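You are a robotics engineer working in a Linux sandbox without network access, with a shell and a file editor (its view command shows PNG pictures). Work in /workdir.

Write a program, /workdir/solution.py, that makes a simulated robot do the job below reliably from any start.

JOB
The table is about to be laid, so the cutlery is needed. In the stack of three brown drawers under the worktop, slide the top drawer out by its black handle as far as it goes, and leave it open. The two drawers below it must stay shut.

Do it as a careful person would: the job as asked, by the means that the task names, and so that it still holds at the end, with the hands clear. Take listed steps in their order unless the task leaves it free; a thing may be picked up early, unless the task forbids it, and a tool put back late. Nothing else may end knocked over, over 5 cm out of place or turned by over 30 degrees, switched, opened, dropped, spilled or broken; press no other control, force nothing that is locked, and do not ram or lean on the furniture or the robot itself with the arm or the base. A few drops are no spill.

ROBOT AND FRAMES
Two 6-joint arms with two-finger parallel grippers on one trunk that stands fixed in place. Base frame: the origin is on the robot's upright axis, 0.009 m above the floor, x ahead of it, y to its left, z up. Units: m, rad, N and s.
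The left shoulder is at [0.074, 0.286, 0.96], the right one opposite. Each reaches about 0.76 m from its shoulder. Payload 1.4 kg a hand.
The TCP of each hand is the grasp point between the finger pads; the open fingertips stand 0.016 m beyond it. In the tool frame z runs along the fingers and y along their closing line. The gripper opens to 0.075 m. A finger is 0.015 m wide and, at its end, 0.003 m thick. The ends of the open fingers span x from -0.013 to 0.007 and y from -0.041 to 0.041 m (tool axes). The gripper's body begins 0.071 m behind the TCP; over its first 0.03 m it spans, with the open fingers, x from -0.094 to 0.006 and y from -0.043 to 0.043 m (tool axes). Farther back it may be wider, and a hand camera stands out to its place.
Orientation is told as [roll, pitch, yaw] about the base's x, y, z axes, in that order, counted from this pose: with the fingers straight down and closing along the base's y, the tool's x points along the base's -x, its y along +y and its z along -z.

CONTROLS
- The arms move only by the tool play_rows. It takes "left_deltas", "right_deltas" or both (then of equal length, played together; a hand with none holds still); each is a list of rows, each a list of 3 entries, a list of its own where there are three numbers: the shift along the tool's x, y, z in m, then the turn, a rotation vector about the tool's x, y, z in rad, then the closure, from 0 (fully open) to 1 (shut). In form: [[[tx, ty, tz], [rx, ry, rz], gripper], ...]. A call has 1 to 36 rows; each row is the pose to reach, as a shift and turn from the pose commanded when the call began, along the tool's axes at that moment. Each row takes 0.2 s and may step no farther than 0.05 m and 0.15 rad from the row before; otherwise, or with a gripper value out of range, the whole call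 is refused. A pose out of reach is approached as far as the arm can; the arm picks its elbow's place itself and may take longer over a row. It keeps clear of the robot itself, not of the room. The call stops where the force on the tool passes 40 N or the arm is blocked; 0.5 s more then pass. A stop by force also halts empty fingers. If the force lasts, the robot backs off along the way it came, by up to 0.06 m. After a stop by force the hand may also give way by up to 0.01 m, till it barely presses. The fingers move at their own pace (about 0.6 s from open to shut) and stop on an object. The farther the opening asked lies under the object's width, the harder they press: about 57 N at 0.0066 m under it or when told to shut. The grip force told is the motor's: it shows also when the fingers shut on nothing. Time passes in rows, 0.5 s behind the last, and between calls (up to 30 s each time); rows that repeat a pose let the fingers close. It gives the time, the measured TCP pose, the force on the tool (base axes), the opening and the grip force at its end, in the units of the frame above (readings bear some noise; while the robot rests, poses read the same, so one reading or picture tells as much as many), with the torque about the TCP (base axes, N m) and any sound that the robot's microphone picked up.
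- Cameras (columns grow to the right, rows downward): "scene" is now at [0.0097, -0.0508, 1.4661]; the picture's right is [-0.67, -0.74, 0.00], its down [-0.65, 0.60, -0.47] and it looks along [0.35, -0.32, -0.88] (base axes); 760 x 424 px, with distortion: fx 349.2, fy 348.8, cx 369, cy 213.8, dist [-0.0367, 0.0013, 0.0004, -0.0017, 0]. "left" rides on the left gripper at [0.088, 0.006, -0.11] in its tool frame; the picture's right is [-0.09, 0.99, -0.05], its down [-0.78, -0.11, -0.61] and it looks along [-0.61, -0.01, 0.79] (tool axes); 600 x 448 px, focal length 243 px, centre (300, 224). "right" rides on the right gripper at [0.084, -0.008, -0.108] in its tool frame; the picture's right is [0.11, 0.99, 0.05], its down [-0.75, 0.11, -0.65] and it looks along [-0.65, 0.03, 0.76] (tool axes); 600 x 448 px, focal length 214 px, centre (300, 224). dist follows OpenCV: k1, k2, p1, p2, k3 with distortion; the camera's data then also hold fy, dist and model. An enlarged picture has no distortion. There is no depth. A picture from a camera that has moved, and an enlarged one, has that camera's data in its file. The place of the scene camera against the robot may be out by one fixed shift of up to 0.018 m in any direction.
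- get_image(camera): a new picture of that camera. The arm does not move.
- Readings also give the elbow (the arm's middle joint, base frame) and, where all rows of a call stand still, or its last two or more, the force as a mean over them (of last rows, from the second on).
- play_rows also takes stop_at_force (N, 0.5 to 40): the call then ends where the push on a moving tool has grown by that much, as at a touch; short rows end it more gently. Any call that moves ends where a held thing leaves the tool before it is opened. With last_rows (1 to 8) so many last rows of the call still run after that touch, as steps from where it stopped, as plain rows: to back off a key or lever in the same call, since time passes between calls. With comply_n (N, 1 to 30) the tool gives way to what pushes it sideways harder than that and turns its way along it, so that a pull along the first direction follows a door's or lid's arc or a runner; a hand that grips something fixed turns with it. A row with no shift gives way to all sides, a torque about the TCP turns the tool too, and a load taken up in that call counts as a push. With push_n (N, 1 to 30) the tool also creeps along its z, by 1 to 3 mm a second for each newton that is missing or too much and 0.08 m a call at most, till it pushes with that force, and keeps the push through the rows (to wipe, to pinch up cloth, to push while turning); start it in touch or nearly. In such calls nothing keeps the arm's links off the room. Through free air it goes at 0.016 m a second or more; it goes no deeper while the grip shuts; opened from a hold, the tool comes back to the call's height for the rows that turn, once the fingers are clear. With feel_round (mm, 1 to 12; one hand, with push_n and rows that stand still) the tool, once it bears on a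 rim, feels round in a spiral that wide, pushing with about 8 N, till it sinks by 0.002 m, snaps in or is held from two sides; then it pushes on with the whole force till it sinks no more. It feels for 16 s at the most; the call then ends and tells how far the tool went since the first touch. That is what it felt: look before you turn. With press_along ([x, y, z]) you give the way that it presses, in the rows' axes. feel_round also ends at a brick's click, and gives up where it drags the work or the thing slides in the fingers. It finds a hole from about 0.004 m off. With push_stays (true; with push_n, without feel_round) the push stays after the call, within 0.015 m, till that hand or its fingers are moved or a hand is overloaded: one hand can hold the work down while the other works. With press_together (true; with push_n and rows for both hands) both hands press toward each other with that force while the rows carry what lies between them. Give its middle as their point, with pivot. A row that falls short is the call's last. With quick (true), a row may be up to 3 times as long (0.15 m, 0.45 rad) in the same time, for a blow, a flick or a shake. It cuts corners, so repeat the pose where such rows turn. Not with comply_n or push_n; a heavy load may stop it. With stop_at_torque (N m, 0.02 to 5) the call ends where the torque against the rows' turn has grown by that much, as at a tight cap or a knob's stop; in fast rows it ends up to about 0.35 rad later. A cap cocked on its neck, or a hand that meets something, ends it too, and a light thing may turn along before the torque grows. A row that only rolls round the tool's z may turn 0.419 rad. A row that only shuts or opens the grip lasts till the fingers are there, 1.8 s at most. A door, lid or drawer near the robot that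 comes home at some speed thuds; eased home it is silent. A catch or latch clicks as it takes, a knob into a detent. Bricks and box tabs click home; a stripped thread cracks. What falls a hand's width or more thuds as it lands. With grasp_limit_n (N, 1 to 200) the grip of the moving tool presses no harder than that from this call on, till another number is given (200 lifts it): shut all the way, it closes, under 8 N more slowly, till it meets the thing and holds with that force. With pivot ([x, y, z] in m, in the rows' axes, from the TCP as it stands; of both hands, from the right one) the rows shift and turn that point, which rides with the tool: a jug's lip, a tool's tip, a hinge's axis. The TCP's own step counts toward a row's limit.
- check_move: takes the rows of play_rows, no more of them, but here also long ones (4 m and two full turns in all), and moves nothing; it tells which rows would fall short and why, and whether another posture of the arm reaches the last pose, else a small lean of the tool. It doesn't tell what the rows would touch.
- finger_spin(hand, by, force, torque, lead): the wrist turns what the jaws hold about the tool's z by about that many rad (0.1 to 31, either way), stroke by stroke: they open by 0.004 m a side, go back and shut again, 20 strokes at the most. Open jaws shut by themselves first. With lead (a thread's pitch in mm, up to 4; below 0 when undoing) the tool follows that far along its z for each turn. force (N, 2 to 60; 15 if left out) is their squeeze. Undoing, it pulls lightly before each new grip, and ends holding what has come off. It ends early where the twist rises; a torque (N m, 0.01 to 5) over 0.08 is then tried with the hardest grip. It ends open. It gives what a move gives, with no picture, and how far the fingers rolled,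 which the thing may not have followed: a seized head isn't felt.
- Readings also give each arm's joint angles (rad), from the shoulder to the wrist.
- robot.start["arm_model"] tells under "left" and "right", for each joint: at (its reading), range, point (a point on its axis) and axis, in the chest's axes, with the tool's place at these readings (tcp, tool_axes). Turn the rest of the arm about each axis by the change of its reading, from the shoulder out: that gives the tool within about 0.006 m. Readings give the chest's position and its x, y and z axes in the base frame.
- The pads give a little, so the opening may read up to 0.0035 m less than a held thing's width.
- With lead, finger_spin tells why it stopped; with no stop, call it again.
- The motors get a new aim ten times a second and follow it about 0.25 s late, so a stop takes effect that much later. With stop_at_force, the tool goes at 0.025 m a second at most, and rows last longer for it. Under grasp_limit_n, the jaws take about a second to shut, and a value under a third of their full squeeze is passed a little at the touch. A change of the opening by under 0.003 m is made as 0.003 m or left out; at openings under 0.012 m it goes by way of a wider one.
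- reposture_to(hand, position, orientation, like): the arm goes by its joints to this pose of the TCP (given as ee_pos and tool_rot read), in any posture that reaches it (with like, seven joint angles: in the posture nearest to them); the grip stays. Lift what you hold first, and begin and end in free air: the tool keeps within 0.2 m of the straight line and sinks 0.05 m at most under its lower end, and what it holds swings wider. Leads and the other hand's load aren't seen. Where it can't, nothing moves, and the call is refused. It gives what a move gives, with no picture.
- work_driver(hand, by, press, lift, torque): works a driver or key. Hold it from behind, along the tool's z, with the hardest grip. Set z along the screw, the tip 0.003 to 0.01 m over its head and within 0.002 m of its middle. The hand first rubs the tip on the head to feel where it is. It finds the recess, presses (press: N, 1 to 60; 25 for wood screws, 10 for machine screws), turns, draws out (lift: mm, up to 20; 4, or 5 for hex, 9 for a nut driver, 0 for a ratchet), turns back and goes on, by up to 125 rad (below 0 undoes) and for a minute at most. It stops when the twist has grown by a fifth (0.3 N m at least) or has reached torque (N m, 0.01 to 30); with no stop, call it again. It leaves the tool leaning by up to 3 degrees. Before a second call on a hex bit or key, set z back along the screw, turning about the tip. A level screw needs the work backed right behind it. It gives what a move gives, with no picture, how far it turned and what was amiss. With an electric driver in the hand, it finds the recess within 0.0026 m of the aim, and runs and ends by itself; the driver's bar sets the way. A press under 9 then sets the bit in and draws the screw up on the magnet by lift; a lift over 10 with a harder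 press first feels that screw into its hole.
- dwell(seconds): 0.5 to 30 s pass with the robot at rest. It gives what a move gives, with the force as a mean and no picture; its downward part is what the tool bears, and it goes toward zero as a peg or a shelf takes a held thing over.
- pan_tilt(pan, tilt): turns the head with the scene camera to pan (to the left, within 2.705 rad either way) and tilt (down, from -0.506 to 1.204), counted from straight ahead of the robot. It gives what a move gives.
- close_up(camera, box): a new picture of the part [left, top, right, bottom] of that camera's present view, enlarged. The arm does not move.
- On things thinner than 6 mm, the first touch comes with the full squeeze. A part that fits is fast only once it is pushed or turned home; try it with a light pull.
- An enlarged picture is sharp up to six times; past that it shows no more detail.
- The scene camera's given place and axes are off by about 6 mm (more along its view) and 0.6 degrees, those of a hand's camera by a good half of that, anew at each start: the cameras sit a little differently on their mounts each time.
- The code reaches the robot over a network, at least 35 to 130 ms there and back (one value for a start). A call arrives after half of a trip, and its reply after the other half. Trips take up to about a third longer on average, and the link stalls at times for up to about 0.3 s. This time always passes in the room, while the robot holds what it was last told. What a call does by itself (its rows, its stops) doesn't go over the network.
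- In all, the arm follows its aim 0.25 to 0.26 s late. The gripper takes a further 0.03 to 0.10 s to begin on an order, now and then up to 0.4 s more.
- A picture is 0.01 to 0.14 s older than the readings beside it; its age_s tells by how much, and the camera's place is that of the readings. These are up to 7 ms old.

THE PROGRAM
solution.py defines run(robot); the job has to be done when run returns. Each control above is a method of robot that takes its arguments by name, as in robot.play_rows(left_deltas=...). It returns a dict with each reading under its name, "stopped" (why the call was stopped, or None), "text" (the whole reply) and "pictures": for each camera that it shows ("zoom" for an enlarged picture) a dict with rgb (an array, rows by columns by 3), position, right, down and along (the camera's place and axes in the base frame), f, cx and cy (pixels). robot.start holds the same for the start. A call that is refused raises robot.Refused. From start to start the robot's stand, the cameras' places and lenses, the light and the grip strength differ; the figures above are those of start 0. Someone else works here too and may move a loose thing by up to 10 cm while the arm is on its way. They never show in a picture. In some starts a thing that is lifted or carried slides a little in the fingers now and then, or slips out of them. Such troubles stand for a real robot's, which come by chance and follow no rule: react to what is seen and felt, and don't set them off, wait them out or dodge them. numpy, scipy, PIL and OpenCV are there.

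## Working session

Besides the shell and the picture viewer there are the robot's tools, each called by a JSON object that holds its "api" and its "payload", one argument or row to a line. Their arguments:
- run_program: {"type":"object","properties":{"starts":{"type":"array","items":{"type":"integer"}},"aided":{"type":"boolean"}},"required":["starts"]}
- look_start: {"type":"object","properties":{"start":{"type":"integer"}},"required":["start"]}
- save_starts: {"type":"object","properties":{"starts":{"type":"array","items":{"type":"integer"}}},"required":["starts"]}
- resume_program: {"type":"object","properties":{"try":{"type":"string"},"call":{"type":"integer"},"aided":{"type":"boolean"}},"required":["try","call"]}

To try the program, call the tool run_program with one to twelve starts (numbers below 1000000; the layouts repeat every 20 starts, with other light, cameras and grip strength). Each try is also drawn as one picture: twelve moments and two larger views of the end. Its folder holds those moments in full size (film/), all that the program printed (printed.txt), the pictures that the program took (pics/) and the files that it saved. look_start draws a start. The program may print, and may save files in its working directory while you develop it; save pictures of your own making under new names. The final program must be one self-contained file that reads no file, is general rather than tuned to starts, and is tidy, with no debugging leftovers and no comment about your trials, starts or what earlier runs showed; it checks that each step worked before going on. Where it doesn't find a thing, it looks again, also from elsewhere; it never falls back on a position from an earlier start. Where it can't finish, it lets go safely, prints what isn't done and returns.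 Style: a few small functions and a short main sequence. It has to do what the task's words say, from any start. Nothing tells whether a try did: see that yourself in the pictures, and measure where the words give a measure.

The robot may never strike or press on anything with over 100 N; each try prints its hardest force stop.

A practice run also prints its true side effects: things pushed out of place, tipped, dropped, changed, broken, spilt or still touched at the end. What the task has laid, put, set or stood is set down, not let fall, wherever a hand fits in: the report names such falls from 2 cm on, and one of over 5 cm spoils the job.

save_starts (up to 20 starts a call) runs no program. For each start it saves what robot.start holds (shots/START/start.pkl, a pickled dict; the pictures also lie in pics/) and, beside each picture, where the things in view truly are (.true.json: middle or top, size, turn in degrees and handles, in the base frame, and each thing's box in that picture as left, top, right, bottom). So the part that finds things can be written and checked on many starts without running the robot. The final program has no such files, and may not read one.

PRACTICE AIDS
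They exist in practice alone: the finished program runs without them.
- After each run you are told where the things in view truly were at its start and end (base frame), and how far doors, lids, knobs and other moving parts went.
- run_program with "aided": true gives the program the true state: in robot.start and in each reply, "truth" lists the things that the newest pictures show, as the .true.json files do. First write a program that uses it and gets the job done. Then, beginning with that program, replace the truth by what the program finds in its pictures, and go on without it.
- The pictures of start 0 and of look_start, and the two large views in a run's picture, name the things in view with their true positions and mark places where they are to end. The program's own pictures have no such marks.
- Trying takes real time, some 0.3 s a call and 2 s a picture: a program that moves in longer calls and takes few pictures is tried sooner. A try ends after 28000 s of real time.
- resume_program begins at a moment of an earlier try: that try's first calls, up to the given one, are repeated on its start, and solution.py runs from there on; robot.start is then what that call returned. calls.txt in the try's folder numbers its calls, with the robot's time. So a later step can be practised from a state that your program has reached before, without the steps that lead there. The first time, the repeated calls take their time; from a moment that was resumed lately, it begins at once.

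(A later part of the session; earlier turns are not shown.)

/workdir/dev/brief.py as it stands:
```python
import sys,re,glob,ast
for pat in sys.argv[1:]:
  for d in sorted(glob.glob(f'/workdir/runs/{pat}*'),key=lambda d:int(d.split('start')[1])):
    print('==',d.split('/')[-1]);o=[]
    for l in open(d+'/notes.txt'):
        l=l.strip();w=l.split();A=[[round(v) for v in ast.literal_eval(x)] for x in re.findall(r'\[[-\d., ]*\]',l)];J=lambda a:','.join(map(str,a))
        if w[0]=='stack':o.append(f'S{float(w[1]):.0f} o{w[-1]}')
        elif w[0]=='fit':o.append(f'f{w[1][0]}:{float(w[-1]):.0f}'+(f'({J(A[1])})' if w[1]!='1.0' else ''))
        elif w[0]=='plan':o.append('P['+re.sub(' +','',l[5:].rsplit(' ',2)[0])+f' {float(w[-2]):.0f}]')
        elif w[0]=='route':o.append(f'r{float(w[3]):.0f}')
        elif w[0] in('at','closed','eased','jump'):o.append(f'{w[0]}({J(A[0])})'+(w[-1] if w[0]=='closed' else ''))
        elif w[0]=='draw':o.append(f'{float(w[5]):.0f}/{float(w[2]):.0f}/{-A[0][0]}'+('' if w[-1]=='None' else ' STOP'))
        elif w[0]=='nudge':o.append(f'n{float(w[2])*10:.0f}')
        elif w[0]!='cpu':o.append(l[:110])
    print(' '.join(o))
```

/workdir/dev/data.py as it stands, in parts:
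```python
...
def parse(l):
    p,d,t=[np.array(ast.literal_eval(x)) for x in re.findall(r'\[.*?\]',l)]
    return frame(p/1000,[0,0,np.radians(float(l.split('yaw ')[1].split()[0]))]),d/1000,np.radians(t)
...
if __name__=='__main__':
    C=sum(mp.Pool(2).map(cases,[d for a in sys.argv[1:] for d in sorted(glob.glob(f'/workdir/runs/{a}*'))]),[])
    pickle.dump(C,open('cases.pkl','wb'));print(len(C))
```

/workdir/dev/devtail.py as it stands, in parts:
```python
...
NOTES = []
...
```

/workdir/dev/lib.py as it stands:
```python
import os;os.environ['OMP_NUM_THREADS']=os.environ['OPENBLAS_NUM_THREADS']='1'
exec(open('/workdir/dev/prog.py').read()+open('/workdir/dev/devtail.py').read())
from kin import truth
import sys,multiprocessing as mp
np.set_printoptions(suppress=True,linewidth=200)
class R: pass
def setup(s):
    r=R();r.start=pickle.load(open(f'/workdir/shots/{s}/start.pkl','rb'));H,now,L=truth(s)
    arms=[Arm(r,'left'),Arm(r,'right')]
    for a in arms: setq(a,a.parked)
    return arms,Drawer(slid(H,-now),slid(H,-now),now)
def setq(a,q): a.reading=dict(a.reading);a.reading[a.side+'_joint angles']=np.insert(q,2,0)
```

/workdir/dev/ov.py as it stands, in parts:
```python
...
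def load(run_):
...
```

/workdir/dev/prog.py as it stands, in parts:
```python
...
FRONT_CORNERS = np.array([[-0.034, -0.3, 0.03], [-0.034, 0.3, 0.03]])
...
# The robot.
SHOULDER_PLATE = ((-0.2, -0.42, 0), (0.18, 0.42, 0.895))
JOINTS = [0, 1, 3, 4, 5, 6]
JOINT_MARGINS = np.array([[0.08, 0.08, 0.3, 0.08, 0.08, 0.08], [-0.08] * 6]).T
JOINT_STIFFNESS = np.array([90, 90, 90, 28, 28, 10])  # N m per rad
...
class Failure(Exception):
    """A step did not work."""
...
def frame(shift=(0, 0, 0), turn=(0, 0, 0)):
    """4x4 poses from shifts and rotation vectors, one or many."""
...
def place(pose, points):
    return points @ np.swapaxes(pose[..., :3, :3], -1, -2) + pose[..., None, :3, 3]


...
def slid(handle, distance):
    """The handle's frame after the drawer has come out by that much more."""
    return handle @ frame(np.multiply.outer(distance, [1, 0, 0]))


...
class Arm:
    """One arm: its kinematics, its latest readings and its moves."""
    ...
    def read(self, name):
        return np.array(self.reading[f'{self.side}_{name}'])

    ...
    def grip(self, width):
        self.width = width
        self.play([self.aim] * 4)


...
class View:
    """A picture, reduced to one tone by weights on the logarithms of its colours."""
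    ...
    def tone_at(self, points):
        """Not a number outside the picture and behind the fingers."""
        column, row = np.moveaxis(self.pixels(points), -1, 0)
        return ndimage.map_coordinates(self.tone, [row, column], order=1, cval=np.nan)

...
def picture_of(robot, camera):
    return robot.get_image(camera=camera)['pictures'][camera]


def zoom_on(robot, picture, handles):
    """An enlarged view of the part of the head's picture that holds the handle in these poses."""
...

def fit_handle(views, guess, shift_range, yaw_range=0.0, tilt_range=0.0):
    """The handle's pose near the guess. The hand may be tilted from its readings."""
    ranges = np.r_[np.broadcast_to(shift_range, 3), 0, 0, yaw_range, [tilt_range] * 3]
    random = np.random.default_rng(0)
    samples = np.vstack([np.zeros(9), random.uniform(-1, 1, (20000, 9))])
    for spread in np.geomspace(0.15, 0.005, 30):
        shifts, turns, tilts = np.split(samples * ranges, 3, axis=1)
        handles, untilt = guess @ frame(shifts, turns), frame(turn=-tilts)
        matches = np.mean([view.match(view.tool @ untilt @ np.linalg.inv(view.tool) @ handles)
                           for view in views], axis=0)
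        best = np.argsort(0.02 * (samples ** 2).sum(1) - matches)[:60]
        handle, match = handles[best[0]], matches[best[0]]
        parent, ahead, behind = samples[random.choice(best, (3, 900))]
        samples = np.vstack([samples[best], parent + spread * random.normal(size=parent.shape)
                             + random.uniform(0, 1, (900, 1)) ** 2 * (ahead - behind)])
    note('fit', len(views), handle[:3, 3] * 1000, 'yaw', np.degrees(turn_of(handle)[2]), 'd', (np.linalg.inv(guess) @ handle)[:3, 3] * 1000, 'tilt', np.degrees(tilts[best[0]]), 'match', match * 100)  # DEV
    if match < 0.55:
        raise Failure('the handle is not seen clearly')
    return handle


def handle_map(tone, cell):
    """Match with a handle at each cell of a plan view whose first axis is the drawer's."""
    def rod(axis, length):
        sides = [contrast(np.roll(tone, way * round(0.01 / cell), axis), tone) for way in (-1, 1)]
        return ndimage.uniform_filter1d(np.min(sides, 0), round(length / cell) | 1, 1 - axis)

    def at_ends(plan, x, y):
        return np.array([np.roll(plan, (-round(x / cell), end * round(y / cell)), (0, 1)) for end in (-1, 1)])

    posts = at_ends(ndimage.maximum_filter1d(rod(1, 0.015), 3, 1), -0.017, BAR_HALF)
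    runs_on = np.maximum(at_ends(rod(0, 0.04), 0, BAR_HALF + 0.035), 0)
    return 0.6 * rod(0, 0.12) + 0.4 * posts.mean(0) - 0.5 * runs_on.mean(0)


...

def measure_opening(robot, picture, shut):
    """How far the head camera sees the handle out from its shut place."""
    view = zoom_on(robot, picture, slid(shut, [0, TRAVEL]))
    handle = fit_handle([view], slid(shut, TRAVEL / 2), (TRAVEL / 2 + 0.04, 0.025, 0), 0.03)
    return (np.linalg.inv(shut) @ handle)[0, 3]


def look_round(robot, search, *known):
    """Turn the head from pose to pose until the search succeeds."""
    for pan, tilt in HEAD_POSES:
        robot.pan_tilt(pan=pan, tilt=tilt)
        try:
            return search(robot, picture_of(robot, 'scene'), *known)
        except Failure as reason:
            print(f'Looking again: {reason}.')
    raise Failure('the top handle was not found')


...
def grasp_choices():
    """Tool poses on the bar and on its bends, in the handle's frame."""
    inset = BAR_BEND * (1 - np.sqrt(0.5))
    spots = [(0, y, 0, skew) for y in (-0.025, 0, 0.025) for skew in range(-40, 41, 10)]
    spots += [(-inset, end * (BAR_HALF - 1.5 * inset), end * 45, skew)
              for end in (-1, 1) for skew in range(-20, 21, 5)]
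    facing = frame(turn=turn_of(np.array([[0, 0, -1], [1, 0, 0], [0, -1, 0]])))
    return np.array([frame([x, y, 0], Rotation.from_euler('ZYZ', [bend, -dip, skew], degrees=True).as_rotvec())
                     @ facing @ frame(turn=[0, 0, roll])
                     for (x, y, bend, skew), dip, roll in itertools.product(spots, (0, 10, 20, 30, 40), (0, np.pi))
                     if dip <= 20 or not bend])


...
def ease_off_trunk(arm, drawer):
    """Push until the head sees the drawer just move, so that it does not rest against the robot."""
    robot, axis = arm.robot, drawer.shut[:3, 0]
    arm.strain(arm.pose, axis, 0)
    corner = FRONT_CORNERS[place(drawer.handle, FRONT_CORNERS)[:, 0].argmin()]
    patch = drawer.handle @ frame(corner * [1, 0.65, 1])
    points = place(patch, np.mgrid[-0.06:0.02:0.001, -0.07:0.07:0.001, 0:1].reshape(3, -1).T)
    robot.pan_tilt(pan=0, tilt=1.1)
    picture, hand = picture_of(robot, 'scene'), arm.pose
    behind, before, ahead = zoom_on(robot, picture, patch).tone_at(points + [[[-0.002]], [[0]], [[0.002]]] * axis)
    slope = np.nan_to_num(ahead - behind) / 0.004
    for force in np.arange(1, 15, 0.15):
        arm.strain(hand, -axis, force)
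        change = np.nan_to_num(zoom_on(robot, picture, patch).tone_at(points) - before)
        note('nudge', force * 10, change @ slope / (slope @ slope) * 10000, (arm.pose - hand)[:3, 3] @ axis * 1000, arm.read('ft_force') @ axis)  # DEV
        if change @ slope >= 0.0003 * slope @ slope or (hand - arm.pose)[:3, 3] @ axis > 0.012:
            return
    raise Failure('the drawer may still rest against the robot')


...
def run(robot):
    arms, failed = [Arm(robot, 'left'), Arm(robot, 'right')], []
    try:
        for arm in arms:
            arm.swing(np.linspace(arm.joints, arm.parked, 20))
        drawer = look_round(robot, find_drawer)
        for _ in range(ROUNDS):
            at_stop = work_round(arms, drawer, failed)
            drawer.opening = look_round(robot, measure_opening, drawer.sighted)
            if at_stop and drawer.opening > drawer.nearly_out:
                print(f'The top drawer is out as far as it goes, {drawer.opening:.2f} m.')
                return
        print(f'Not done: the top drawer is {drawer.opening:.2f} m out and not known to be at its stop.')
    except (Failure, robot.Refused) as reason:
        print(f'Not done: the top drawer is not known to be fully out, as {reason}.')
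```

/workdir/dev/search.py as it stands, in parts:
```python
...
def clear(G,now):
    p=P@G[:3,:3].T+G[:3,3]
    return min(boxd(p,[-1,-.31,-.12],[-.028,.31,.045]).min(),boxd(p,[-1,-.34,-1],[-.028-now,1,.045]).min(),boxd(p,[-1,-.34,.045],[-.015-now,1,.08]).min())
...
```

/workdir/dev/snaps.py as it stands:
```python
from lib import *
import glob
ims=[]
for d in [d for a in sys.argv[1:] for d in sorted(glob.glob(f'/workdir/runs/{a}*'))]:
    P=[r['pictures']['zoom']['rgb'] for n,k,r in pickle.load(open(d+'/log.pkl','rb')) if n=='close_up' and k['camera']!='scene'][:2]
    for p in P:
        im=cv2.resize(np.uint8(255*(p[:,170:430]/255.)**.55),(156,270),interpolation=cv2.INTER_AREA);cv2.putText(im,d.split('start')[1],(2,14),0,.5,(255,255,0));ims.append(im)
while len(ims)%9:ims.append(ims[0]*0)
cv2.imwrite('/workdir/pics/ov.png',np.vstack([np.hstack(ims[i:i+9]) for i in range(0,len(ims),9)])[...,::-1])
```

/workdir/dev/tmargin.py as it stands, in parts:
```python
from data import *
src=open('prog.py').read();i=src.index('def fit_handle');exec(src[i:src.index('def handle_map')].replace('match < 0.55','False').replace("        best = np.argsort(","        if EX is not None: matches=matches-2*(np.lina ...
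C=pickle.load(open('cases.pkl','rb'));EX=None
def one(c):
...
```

```bash
cd /workdir/dev && python3 brief.py 013; python3 snaps.py 013; python3 - <<'E'
from lib import *
import glob
for d in sorted(glob.glob('/workdir/runs/013*')):
    log=pickle.load(open(d+'/log.pkl','rb'))
    print(d[-7:],round(max(np.linalg.norm(r[s+'_ft_force']) for n,k,r in log if n=='play_rows' for s in('left','right'))),end=' | ')
E
```

```text
== 013_start42
S220 o42.0 f1:98 P[righty0.065yaw40dip20cam1 378] r94 r62 f2:92(-12,7,15) P[righty0.025yaw42dip20cam1 378] f3:91(2,-1,0) at(-1,-1,1) closed(-2,-7,1)9.9 48/5/6 61/9/5 82/11/7 152/8/6 216/6/5 276/5/5 339/5/4 356/4/7 379/9/8 406/10/9 411/10/12 414/14/7 417/18/17 420/23/28 room 600.0 eased(0,-3,-2) jump(9,-1,2) r13 f1:93
== 013_start52
S248 o7.0 f1:96 P[righty-0.065yaw-30dip10cam1 413] r85 r67 f2:93(2,-6,8) P[righty-0.065yaw-30dip10cam1 413] f3:93(1,-2,0) at(0,0,0) closed(0,-3,0)11.7 13/5/15 19/9/16 30/13/8 45/16/13 62/18/10 140/14/6 215/11/6 286/8/4 350/6/5 369/10/5 394/11/5 408/11/10 410/14/16 413/18/21 415/22/26 room 600.0 eased(-3,-1,2) jump(6,1,-1) r16 f1:70
== 013_start53
S214 o77.0 f1:95 P[lefty-0.065yaw-50dip10cam-1 82] r50 r56 f2:94(2,-21,4) P[lefty-0.065yaw-50dip10cam-1 98] f3:91(4,1,-1) at(0,1,1) closed(0,-2,1)10.4 82/5/1 96/9/8 122/11/5 184/6/12 room 600.0 eased(-6,-5,1) jump(0,-1,0) r12 f1:93 P[righty-0.065yaw-25dip0cam1 241] r81 r59 f2:90(-2,-4,-8) P[righty-0.065yaw-25dip10cam1 241] f3:90(-3,-5,1) at(0,-1,1) closed(0,-3,1)10.8 186/5/2 196/9/10 211/12/9 230/14/7 309/11/8 366/8/6 385/10/6 407/12/8 410/13/16 412/18/24 room 600.0 eased(-1,1,0) jump(8,2,-1) r14 f1:74
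== 013_start56
S204 o77.0 f1:93 P[righty-0.065yaw-40dip20cam-1 343] r98 r62 f2:89(-21,6,-5) P[righty-0.065yaw-45dip20cam-1 343] f3:86(2,0,1) at(0,0,-1) closed(0,4,-1)13.2 81/5/9 87/9/8 98/13/13 111/15/12 180/12/10 248/10/7 316/8/7 358/6/5 371/10/7 389/12/6 403/13/10 405/14/17 407/19/22 room 600.0 eased(-2,2,0) jump(4,1,-1) r13 f1:78
== 013_start57
S196 o77.0 f1:95 P[righty-0.065yaw-40dip10cam-1 343] r94 r60 f2:91(-13,-2,6) P[righty-0.065yaw-40dip10cam-1 343] f3:90(0,-1,1) at(0,1,0) closed(0,5,1)11.0 82/5/6 91/9/9 105/12/11 174/9/6 240/7/5 304/5/5 355/4/5 370/9/5 393/11/5 403/11/11 405/13/15 407/18/20 410/22/26 room 600.0 eased(-2,-1,1) jump(7,1,0) r10 f1:74
== 013_start58
S199 o77.0 f1:96 P[righty-0.065yaw-25dip10cam1 343] r88 r70 f2:91(2,-15,5) P[righty-0.065yaw-25dip10cam1 343] f3:91(-7,-7,2) at(1,0,0) closed(1,0,0)10.4 83/5/13 90/9/12 99/12/14 112/15/12 128/17/10 203/13/7 275/10/7 342/7/6 357/5/5 372/10/6 388/11/6 408/12/8 410/13/18 412/17/24 room 600.0 eased(-1,1,0) jump(2,1,0) r7 f1:85
== 013_start59
S216 o42.0 f1:96 P[righty-0.065yaw-40dip10cam-1 378] r94 r60 f2:92(-10,-17,12) P[righty-0.065yaw-35dip10cam-1 378] f3:91(1,0,-1) at(2,1,-1) closed(2,3,0)10.9 47/5/5 55/9/5 68/12/8 137/9/6 200/6/6 264/6/5 323/5/6 357/5/4 372/9/4 391/10/4 408/10/7 411/11/13 413/15/18 415/20/21 418/24/27 room 600.0 eased(-2,1,0) jump(8,2,-1) r9 f1:70
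== 013_start61
S215 o7.0 f1:97 P[lefty-0.025yaw-0dip40cam1 413] r68 r70 f2:90(-3,4,-14) P[lefty-0.025yaw-12dip30cam1 374] f3:91(1,-7,1) at(-1,1,-1) closed(-1,-4,-2)10.1 8/5/19 9/10/25 14/14/18 24/16/12 91/11/11 154/8/7 217/7/8 280/6/7 339/5/5 356/5/7 362/10/5 373/12/6 room 412.0 eased(-1,0,2) jump(0,0,0) r21 f1:84 P[lefty-0.065yaw-24dip20cam1 50] r58 r18 f2:80(-1,-4,-3) P[lefty-0.065yaw-24dip20cam1 50] f3:75(6,4,-7) at(0,1,0) closed(1,0,1)11.9 372/5/5 380/9/6 388/9/7 394/10/10 395/11/18 396/15/24 room 404.0 n-3 n-2 n-2 n-9 n1 n1 n0 n1 n1 n1 n1 n2 n-7 n-6 n11 n11 n10 n11 n12 n12 n5 n9 n18 n18 n19 n19 n20 n30 eased(2,1,0) jump(0,0,0) r19 f1:88
== 013_start66
S249 o0.0 f1:97 P[righty-0.065yaw-45dip10cam-1 420] r59 r58 f2:92(-5,-16,-5) P[righty-0.065yaw-40dip10cam-1 420] f3:91(-1,0,0) at(-1,2,0) closed(-1,4,0)10.6 5/5/9 11/9/15 24/12/3 41/14/12 111/10/10 181/8/7 245/6/6 307/4/5 353/4/5 369/10/4 388/10/4 399/11/10 401/13/17 403/18/21 405/22/26 room 600.0 eased(-2,-2,-1) jump(6,2,0) r13 f1:72
== 013_start70
S242 o3.5 f1:99 P[righty0.025yaw48dip40cam1 377] r44 r50 f2:91(-17,-8,-6) P[righty0.025yaw48dip40cam1 397] f3:91(0,0,1) at(-1,0,2) closed(-3,-1,2)9.9 8/5/7 10/9/13 29/13/5 98/8/6 162/5/8 221/4/9 278/4/9 336/5/9 355/6/11 371/10/2 390/12/14 room 600.0 eased(6,-5,2) jump(0,0,0) r18 f1:94 P[lefty0.000yaw10dip10cam1 34] r100 r74 f2:93(-16,15,15) P[lefty0.000yaw10dip10cam1 34] f3:92(-1,0,3) at(0,-1,-1) closed(-1,0,0)9.6 390/5/7 399/9/6 401/10/15 403/15/20 405/19/26 room 600.0 eased(-3,3,0) jump(4,-4,0) r19 f1:95
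== 013_start72
S250 o3.5 f1:92 P[righty-0.065yaw-25dip0cam1 416] r78 r55 f2:89(5,11,15) P[righty-0.065yaw-30dip0cam1 416] f3:90(0,-1,-1) at(1,2,0) closed(-1,1,1)10.0 8/5/17 18/9/11 32/12/13 47/14/11 67/16/10 142/13/9 214/10/7 283/7/4 348/6/5 364/10/5 387/12/4 402/12/10 404/14/16 407/18/22 409/23/26 room 600.0 eased(-4,-6,5) jump(10,2,0) r11 f1:74
== 013_start92
S253 o3.5 f1:89 P[righty-0.065yaw-30dip10cam1 416] r83 r68 f2:91(-5,-4,13) P[righty-0.065yaw-30dip10cam1 416] f3:93(0,-2,-1) at(0,-2,0) closed(1,1,1)12.2 10/5/8 16/9/12 27/13/4 42/16/9 62/18/13 136/14/8 212/11/6 282/8/6 346/6/5 364/10/5 392/12/4 405/11/10 408/14/15 410/18/22 412/22/26 room 600.0 eased(-3,-4,2) ! 33.0 right hand out of reach, row 1 (row 1: the arm can't take that pose from this posture; short by 0.0 m a jump(-2,-1,0) r12 f1:74
start42 28 | start52 28 | start53 26 | start56 24 | start57 26 | start58 25 | start59 27 | start61 26 | start66 27 | start70 27 | start72 27 | start92 28 | 
```

View /workdir/pics/ov.png

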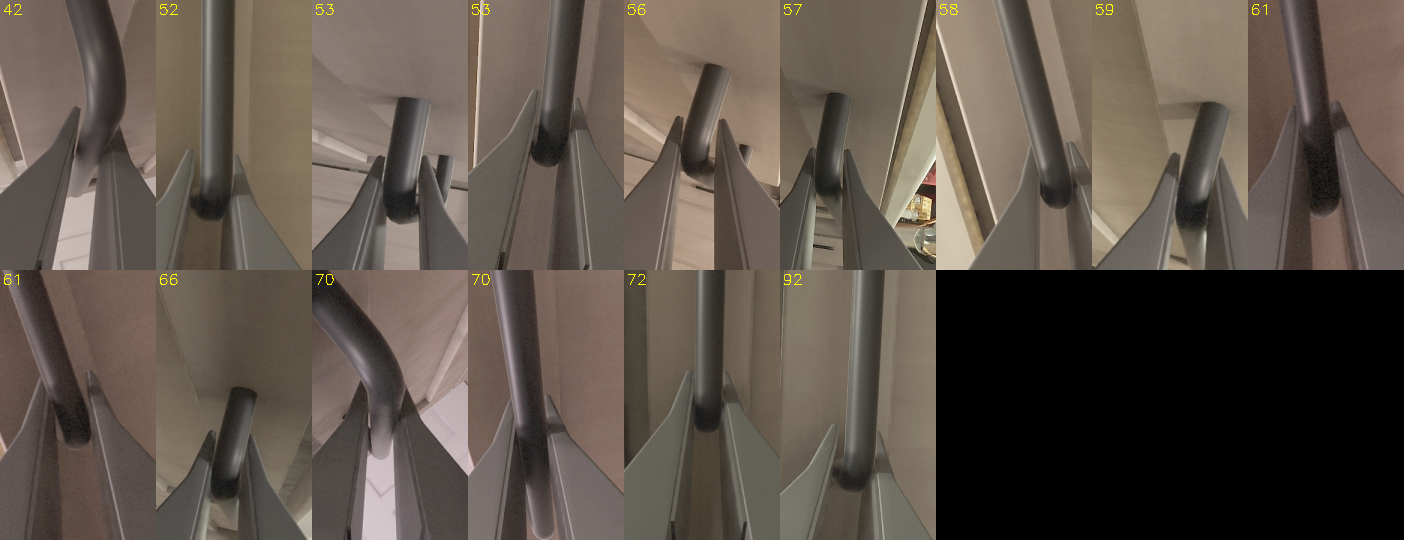

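```bash
cd /workdir/dev && python3 - <<'E'
from data import *
ims=[]
for d in ('012_start35','012_start55','013_start61'):
    log=pickle.load(open(f'/workdir/runs/{d}/log.pkl','rb'))
    i=[i for i,(n,k,r) in enumerate(log) if n=='pan_tilt' and k['tilt']==1.1][0]
    Z=[r['pictures']['zoom'] for n,k,r in log[i:] if n=='close_up'][:-1]
    H=parse([l for l in open(f'/workdir/runs/{d}/notes.txt') if l.startswith('fit 1')][-1])[0];axis=H[:3,0]
    corner = FRONT_CORNERS[place(H, FRONT_CORNERS)[:, 0].argmin()]
    patch = H @ frame(corner * [1, 0.65, 1])
    points = place(patch, np.mgrid[-0.06:0.02:0.001, -0.07:0.07:0.001, 0:1].reshape(3, -1).T)
    v=View(Z[0]);b,bf,a=v.tone_at(points + [[[-0.002]], [[0]], [[0.002]]] * axis);slope=np.nan_to_num(a-b)/.004
    own=[np.nan_to_num(View(z).tone_at(points)-bf)@slope/(slope@slope)*1e5 for z in Z[1:]]
    fix=[np.nan_to_num(View({**Z[0],'rgb':z['rgb']}).tone_at(points)-bf)@slope/(slope@slope)*1e5 for z in Z[1:]]
    print(d,'\n own',np.round(own).astype(int),'\n fix',np.round(fix).astype(int),'\n',np.ptp([z['position'] for z in Z],0),np.ptp([z['along'] for z in Z],0))
    ims.append(cv2.resize(Z[0]['rgb'],(300,300)))
cv2.imwrite('/workdir/pics/ov.png',np.hstack(ims)[...,::-1])
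E
```

```text
012_start35 
 own [ 2  2  2  2  3  3  3  3  4 13 13 14 13 14 13 13  7 15 16 16 36] 
 fix [ 2  2  2  2  3  3  3  3  4  5  4 10  9 10  9  8 12 11 12 12 35] 
 [0.0001 0.0002 0.    ] [0.     0.0001 0.    ]
012_start55 
 own [ 2  4  3  5  4  3  4  5  5  5  5  8  8  9  8  8  9 10 10 11 12 14 14 14 10  9 19 24] 
 fix [ 2  4  3  5  4  3  4  5  5  4  5  7  7  9  8  8  9 10 10 14 16 14 14 14 19 19 19 28] 
 [0.     0.0001 0.    ] [0.     0.0001 0.    ]
013_start61 
 own [ -4  -3  -3 -11  -1  -1  -1   0   1  -1   0   2  -8  -8  11  10  10  11  12  11   4   8  18  19  20  20  21  31] 
 fix [ 4  5  5  5  8  8  8  8  9  8  8 12 11 11 12 13 14 14 15 15 17 22 32 33 34 34 34 35] 
 [0.0002 0.0001 0.    ] [0.0001 0.0001 0.    ]
```

View /workdir/pics/ov.png

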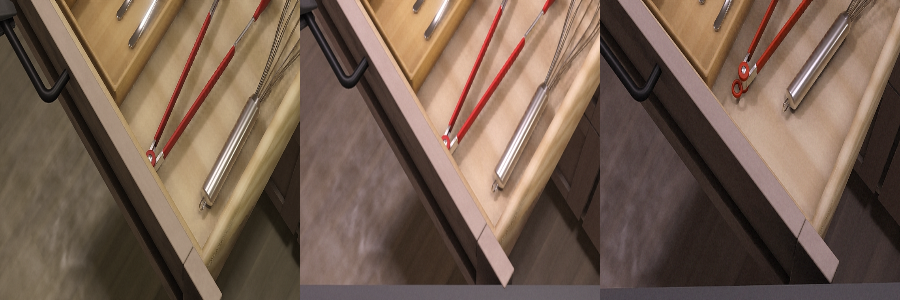

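```bash
cd /workdir/dev && sed -i 's/>= 0.0003 \* slope/>= 0.00035 * slope/' prog.py && cat > tend.py <<'E'
from data import *
src=open('prog.py').read();i=src.index('def fit_handle');exec(src[i:src.index('def handle_map')].replace('match < 0.55','False').replace("        best = np.argsort(","        if EX is not None: matches=matches-2*(np.linalg.norm((handles-EX)[:,:3,3],axis=1)<.03)\n        best = np.argsort("))
def one(d):
    global EX
    log=pickle.load(open(d+'/log.pkl','rb'));Z=[r['pictures']['zoom'] for n,k,r in log if n=='close_up'][-1]
    l=[l for l in open(d+'/notes.txt') if l.startswith('fit 1')][-1];H,dd,t=parse(l);EX=H;NOTES.clear()
    h=fit_handle([View(Z)],H@frame(-dd),(.235,.025,0),.03)
    return f"{d.split('start')[1]} {float(l.split()[-1]):.0f}/{float(NOTES[0].split()[-1]):.0f}@{((np.linalg.inv(H)@h)[:2,3]*1000).round().astype(int)}",Z['rgb']
D=[d for a in sys.argv[1:] for d in sorted(glob.glob(f'/workdir/runs/{a}*'))]
o=mp.Pool(2).map(one,D);print(re.sub(' +',' ',' | '.join(x[0] for x in o)))
w=sorted(o,key=lambda x:int(x[0].split()[1].split('/')[0]))[:3]
cv2.imwrite('/workdir/pics/ov.png',np.hstack([cv2.resize(x[1],(420,280)) for x in w])[...,::-1])
E
python3 tend.py 010 011 012 013
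```

```text
20 83/37@[-206 -6] | 23 84/38@[-213 13] | 24 56/40@[-109 15] | 25 76/39@[-215 2] | 27 76/31@[-219 7] | 28 86/42@[-134 5] | 31 60/37@[-212 4] | 32 72/40@[-188 -24] | 35 92/18@[129 6] | 37 76/46@[-175 -22] | 38 92/44@[-200 -22] | 39 77/44@[-181 -21] | 35 93/31@[-225 8] | 41 88/33@[-219 4] | 46 73/40@[-249 -19] | 49 73/40@[-232 -31] | 50 94/39@[-223 21] | 52 70/44@[-184 -26] | 54 93/38@[-220 12] | 55 87/29@[-224 6] | 35 93/32@[-224 8] | 52 66/45@[-188 -27] | 55 88/27@[-145 13] | 42 93/34@[-203 25] | 52 70/45@[-187 -26] | 53 74/43@[-191 -31] | 56 78/38@[-234 -16] | 57 74/44@[-201 -21] | 58 85/46@[-168 -24] | 59 70/51@[-162 -19] | 61 88/38@[-215 3] | 66 72/44@[-247 -22] | 70 95/34@[-222 19] | 72 74/47@[-244 -23] | 92 74/43@[-245 -20]
```

View /workdir/pics/ov.png

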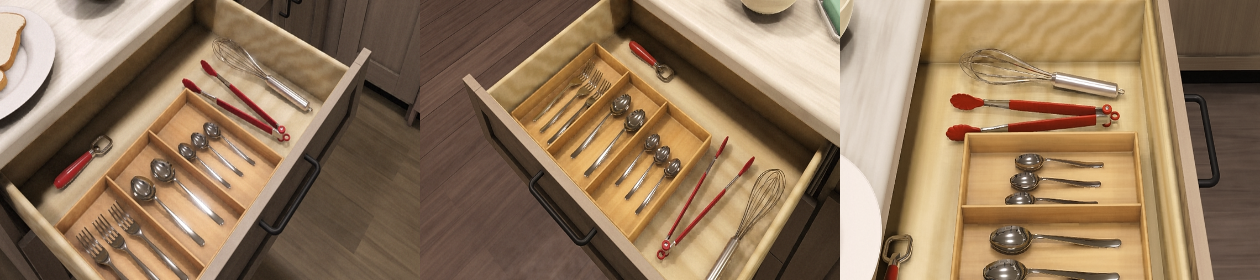

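```bash
cd /workdir/dev && python3 - <<'E'
s=open('prog.py').read()
def rep(a,b):
    global s
    assert s.count(a)==1,(s.count(a),a)
    s=s.replace(a,b)
i=s.index("def measure_opening");j=s.index("def look_round")
s=s[:i]+'''def measure_opening(robot, picture, drawer, doubt=0.11):
    """How far out the head camera sees the handle, near where the hand left it."""
    guess = slid(drawer.sighted, drawer.opening)
    view = zoom_on(robot, picture, slid(guess, [-doubt, doubt]))
    handle = fit_handle([view], guess, (doubt, 0.025, 0), 0.03)
    return (np.linalg.inv(drawer.sighted) @ handle)[0, 3]


'''+s[j:]
rep("measure_opening, drawer.sighted)","measure_opening, drawer)")
open('prog.py','w').write(s)
E
grep -v '# DEV' prog.py | sed -n '/^# -* the job/,$p'; grep -v '# DEV' prog.py | awk 'length>112' | cut -c1-60; grep -vc '# DEV' prog.py
```

```text
# ---------------------------------------------------------------- the job

def line_up(plan, drawer):
    """Measure the handle with the hand camera and stop just short of it; give the revised plan."""
    arm, views = plan.arm, []

    def look():
        views.append(View(picture_of(arm.robot, arm.side), arm.pose))

    def locate(shut, shift_range):
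        handle = fit_handle(views, slid(shut, drawer.opening), shift_range, tilt_range=0.1)
        drawer.shut = slid(handle, -drawer.opening)

    for posture in arm.inverse(drawer.handle @ look_poses(plan.grasp))[0]:
        arm.swing(route(arm, posture, drawer))
        look()
    locate(drawer.sighted, 0.04)
    grasps = grasp_choices()
    plan = best_plan([arm], drawer, grasps[alike(plan.grasp, grasps)])
    arm.move(drawer.handle @ backed(plan.grasp), step=0.012)
    look()
    locate(drawer.shut, 0.015)
    return plan


def check_hold(arm):
    if not 0.005 < arm.read('grip_width') < 0.022:
        raise Failure('the handle is not between the fingers')


def take_handle(arm, goal):
    arm.move(backed(goal, 0.03))
    for _ in range(4):
        arm.move(goal, step=0.008)
        miss = np.linalg.norm((arm.pose - goal)[:3, 3])
        if miss < 0.003:
            break
    if miss > 0.012:
        raise Failure('the hand did not get to the handle')
    arm.grip(0)
    check_hold(arm)


def pull(plan, drawer):
    """Pull as far as the plan goes; tell whether the drawer's stop was felt.

    While the drawer runs, the hand goes on in strokes. At the start, where it sticks
    and near its end, the hand instead pulls a little harder each time.
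    """
    arm, axis, hand = plan.arm, drawer.shut[:3, 0], plan.arm.pose
    end = drawer.opening + plan.stroke
    force, stroke, stalls, running_load = 0.0, 0.0, 0, RUNNING_FORCE
    for _ in range(40):
        force += 0 if stroke else FORCE_STEP
        stopped = arm.strain(frame(stroke * axis) @ hand, axis, force)
        check_hold(arm)
        gain, softness = (arm.pose - hand)[:3, 3] @ axis, arm.flex(arm.joints[None], axis)[1][0]
        hand[:3, 3] = arm.pose[:3, 3]
        drawer.opening += gain
        if stopped:
            raise Failure('the pull met too much force')
        force = max(force + (stroke - gain) / softness, 0)
        load = max(force, -arm.read('ft_force') @ axis)
        if gain > 0.6 * (stroke or FORCE_STEP * softness):
            stalls, running_load = 0, max(force, RUNNING_FORCE)
        else:
            stalls += 1
        firm = running_load + STOP_FORCE if drawer.opening > drawer.nearly_out else FORCE_LIMIT
        if stalls >= 2 and load > firm:
            return True
        if end < TRAVEL + 0.02 and drawer.opening > end - 0.012:
            break
        rest = min(end, drawer.nearly_out) - drawer.opening - max(force - RUNNING_FORCE, 0) * softness
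        stroke = min(rest, 0.06) if rest > 0.01 and not stalls else 0.0
    return False


def ease_off_trunk(arm, drawer):
    """Push until the head sees the drawer just move, so that it does not rest against the robot."""
    robot, axis = arm.robot, drawer.shut[:3, 0]
    arm.strain(arm.pose, axis, 0)
    corner = FRONT_CORNERS[place(drawer.handle, FRONT_CORNERS)[:, 0].argmin()]
    patch = drawer.handle @ frame(corner * [1, 0.65, 1])
    points = place(patch, np.mgrid[-0.06:0.02:0.001, -0.07:0.07:0.001, 0:1].reshape(3, -1).T)
    robot.pan_tilt(pan=0, tilt=1.1)
    picture, hand = picture_of(robot, 'scene'), arm.pose
    behind, before, ahead = zoom_on(robot, picture, patch).tone_at(points + [[[-0.002]], [[0]], [[0.002]]] * axis)
    slope = np.nan_to_num(ahead - behind) / 0.004
    for force in np.arange(1, 15, 0.15):
        arm.strain(hand, -axis, force)
        change = np.nan_to_num(zoom_on(robot, picture, patch).tone_at(points) - before)
        if change @ slope >= 0.00035 * slope @ slope or (hand - arm.pose)[:3, 3] @ axis > 0.012:
            return
    raise Failure('the drawer may still rest against the robot')


def withdraw(arm, drawer):
    """Ease off, let go, back away from the handle and park."""
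    if arm.width < READY_WIDTH:
        arm.strain(arm.pose, drawer.shut[:3, 0], 0)
        arm.grip(READY_WIDTH)
    arm.move(backed(arm.pose), step=0.012)
    arm.swing(route(arm, arm.parked, drawer))


def work_round(arms, drawer, failed):
    """One hand takes the handle, pulls and goes back; tell whether it felt the stop."""
    plan = best_plan(arms, drawer, grasp_choices(), 0.04, failed)
    try:
        plan = line_up(plan, drawer)
        take_handle(plan.arm, drawer.handle @ plan.grasp)
        at_stop = pull(plan, drawer)
        if at_stop and drawer.opening > drawer.room - END_ZONE:
            ease_off_trunk(plan.arm, drawer)
        return at_stop
    except Failure as reason:
        print(f'Starting over: {reason}.')
        failed.append(plan.grasp)
        return False
    finally:
        withdraw(plan.arm, drawer)


def run(robot):
    arms, failed = [Arm(robot, 'left'), Arm(robot, 'right')], []
    try:
        for arm in arms:
            arm.swing(np.linspace(arm.joints, arm.parked, 20))
        drawer = look_round(robot, find_drawer)
        for _ in range(ROUNDS):
            at_stop = work_round(arms, drawer, failed)
            drawer.opening = look_round(robot, measure_opening, drawer)
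            if at_stop and drawer.opening > drawer.nearly_out:
                print(f'The top drawer is out as far as it goes, {drawer.opening:.2f} m.')
                return
        print(f'Not done: the top drawer is {drawer.opening:.2f} m out and not known to be at its stop.')
    except (Failure, robot.Refused) as reason:
        print(f'Not done: the top drawer is not known to be fully out, as {reason}.')
                     for (x, y, bend, skew), dip, roll in it
    behind, before, ahead = zoom_on(robot, picture, patch).t
636
```

```bash
cd /workdir/dev && python3 - <<'E'
s=open('prog.py').read()
def rep(a,b):
    global s
    assert s.count(a)==1,(s.count(a),a)
    s=s.replace(a,b)
rep("def look_round(",'''def front_gauge(robot, drawer, step=0.002):
    """A function that tells, from the front's upper edge, by how little the drawer has gone in."""
    corner = FRONT_CORNERS[place(drawer.handle, FRONT_CORNERS)[:, 0].argmin()]
    patch = drawer.handle @ frame(corner * [1, 0.65, 1])
    grid = np.mgrid[-0.06:0.02:0.001, -0.07:0.07:0.001, 0:1].reshape(3, -1).T
    points, picture = place(slid(patch, [-step, 0, step]), grid), picture_of(robot, 'scene')
    behind, before, ahead = zoom_on(robot, picture, patch).tone_at(points)
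    slope = np.nan_to_num(ahead - behind) / (2 * step)

    def gone_in():
        change = zoom_on(robot, picture, patch).tone_at(points[1]) - before
        return np.nan_to_num(change) @ slope / max(slope @ slope, 1)
    return gone_in


def look_round(''')
i=s.index("def ease_off_trunk");j=s.index("def withdraw")
s=s[:i]+'''def ease_off_trunk(arm, drawer):
    """Push until the drawer just moves, so that its front does not rest against the robot."""
    axis = drawer.shut[:3, 0]
    arm.robot.pan_tilt(pan=0, tilt=1.1)
    arm.strain(arm.pose, axis, 0)
    hand, gone_in = arm.pose, front_gauge(arm.robot, drawer)
    for force in np.arange(1, 20, 0.15):
        arm.strain(hand, -axis, force)
        if gone_in() > TRUNK_GAP or (hand - arm.pose)[:3, 3] @ axis > 0.012:
            return
    raise Failure('the drawer may still rest against the robot')


'''+s[j:]
rep("SHOULDER_PLATE = ((-0.2, -0.42, 0), (0.18, 0.42, 0.895))\n","SHOULDER_PLATE = ((-0.2, -0.42, 0), (0.18, 0.42, 0.895))\nTRUNK_GAP = 0.00035  # left between the robot and a drawer that reaches it\n")
rep('''    return np.array([frame([x, y, 0], Rotation.from_euler('ZYZ', [bend, -dip, skew], degrees=True).as_rotvec())
                     @ facing @ frame(turn=[0, 0, roll])
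                     for (x, y, bend, skew), dip, roll in itertools.product(spots, (0, 10, 20, 30, 40), (0, np.pi))
                     if dip <= 20 or not bend])
''','''    grasps = []
    for (x, y, bend, skew), dip, roll in itertools.product(spots, range(0, 41, 10), (0, np.pi)):
        if dip <= 20 or not bend:
            turn = Rotation.from_euler('ZYZ', [bend, -dip, skew], degrees=True).as_rotvec()
            grasps.append(frame([x, y, 0], turn) @ facing @ frame(turn=[0, 0, roll]))
    return np.array(grasps)
''')
open('prog.py','w').write(s)
E
cat > fault.py <<'E'

_strain, COUNT = Arm.strain, []
def strain(self, pose, direction, force):
    COUNT.append(1)
    if len(COUNT) == 6:
        self.width = 0.03
        _strain(self, pose, direction, force)
        return self.grip(0)
    return _strain(self, pose, direction, force)
Arm.strain = strain
E
cd ..; cat dev/prog.py dev/devtail.py dev/fault.py > solution.py
```

```text
(no output)
```

{"api": "run_program", "payload": {
  "starts": [75,77]
}}

```text
start 75: the program ran to its end; ended at 145 s after 127 calls; force stops 0; side effects: none; picture: runs/014_start75/film.png
truly, at the start (base frame, m): cutlery drawer middle [0.796, -0.208, 0.747], slid to 0.0 (shut 0.0, open 0.39); sink stopper middle [0.437, -0.376, 0.929], turned 95.0 degrees; cereal bowl middle [0.65, -0.142, 0.949], turned 176.0 degrees
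truly, at the end (base frame, m): cutlery drawer middle [0.53, 0.05, 0.747], slid to 0.3706 (shut 0.0, open 0.39); sink stopper middle [0.437, -0.376, 0.929], turned 95.0 degrees; drying rack link middle [0.392, -0.689, 0.919], turned to -0.0 degrees (shut 0.0, open 85.0); drying rack link middle [0.418, -0.662, 0.919], turned to -0.0 degrees (shut 0.0, open 85.0); drying rack link middle [0.366, -0.716, 0.919], turned to 0.0 degrees (shut 0.0, open 85.0); drying rack link middle [0.444, -0.635, 0.919], turned to -0.0 degrees (shut 0.0, open 85.0); drying rack link middle [0.34, -0.743, 0.919], turned to 0.0 degrees (shut 0.0, open 85.0); drying rack link middle [0.471, -0.608, 0.919], turned to -0.0 degrees (shut 0.0, open 85.0); drying rack link middle [0.314, -0.77, 0.919], turned to -0.0 degrees (shut 0.0, open 85.0); drying rack link middle [0.497, -0.581, 0.919], turned to -0.0 degrees (shut 0.0, open 85.0); roll-up drying rack middle [0.287, -0.797, 0.919], turned 136.0 degrees; drying rack link middle [0.523, -0.554, 0.919], turned to 0.0 degrees (shut 0.0, open 85.0); drying rack link middle [0.261, -0.824, 0.919], turned to -0.0 degrees (shut 0.0, open 85.0); sponge middle [0.551, -0.483, 0.931]; drying rack link middle [0.235, -0.851, 0.919], turned to 0.0 degrees (shut 0.0, open 85.0); drying rack link middle [0.209, -0.878, 0.919], turned to 0.0 degrees (shut 0.0, open 85.0)
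truly, parts that move: cutlery drawer slides from 0 (shut) to 390 (open) mm: 0 at the start, 0 to 371 on the way, 370.6 at the end; drying rack link turns from 0 (shut) to 85 (open) degrees: -0 at the start, -0 to -0 on the way, -0 at the end; drying rack link turns from 0 (shut) to 85 (open) degrees: 0 at the start, 0 to 0 on the way, 0 at the end; drying rack link turns from 0 (shut) to 85 (open) degrees: -0 at the start, -0 to -0 on the way, -0 at the end; drying rack link turns from 0 (shut) to 85 (open) degrees: 0 at the start, 0 to 0 on the way, 0 at the end; drying rack link turns from 0 (shut) to 85 (open) degrees: -0 at the start, -0 to -0 on the way, -0 at the end; drying rack link turns from 0 (shut) to 85 (open) degrees: -0 at the start, -0 to -0 on the way, -0 at the end; drying rack link turns from 0 (shut) to 85 (open) degrees: -0 at the start, -0 to -0 on the way, -0 at the end
Starting over: the handle is not between the fingers.
The top drawer is out as far as it goes, 0.38 m.

start 77: the program ran to its end; ended at 120 s after 56 calls; force stops 0; side effects: none; picture: runs/014_start77/film.png
truly, at the start (base frame, m): cutlery drawer middle [0.67, 0.372, 0.748], slid to 0.0731 (shut 0.0, open 0.39); slice of bread middle [0.39, 0.393, 0.934]; dinner plate middle [0.439, 0.425, 0.928], turned -57.0 degrees; slice of bread middle [0.487, 0.455, 0.934]; carafe middle [0.382, 0.685, 1.041], turned -100.0 degrees; wine glass middle [0.567, 0.604, 1.026], turned -92.0 degrees; fork middle [0.459, 0.355, 0.734], turned 90.0 degrees; fork middle [0.493, 0.349, 0.734], turned 90.0 degrees; water jug middle [0.475, 0.834, 1.021], turned 22.0 degrees; spoon middle [0.555, 0.361, 0.732], turned 90.0 degrees; cutlery tray middle [0.58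, 0.361, 0.738], turned -90.0 degrees
truly, at the end (base frame, m): cutlery drawer middle [0.67, 0.056, 0.748], slid to 0.39 (shut 0.0, open 0.39); slice of bread middle [0.39, 0.393, 0.934]; dinner plate middle [0.439, 0.425, 0.928], turned -57.0 degrees; carafe middle [0.382, 0.685, 1.041], turned -100.0 degrees; slice of bread middle [0.487, 0.455, 0.934]; wine glass middle [0.567, 0.604, 1.026], turned -92.0 degrees; water jug middle [0.475, 0.834, 1.021], turned 22.0 degrees
truly, parts that move: cutlery drawer slides from 0 (shut) to 390 (open) mm: 73.1 at the start, 73.1 to 390 on the way, 390 at the end
Starting over: the handle is not between the fingers.
The top drawer is out as far as it goes, 0.40 m.
```

```bash
cd /workdir && grep -v '# DEV' dev/prog.py > solution.py && python3 -c "
import ast,builtins
t=ast.parse(open('solution.py').read())
import solution
src=open('solution.py').read()
import re
print('unused:',[n for n in vars(solution) if not n.startswith('__') and len(re.findall(r'\b'+n+r'\b',src))<2])
"; grep -nE 'note|snap|open\(|pickle|truth|DEV' solution.py; python3 -m pyflakes solution.py 2>&1 | head -5; wc -l solution.py; rm -rf __pycache__
```

```text
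unused: ['run']
python3.13: No module named pyflakes
648 solution.py
```

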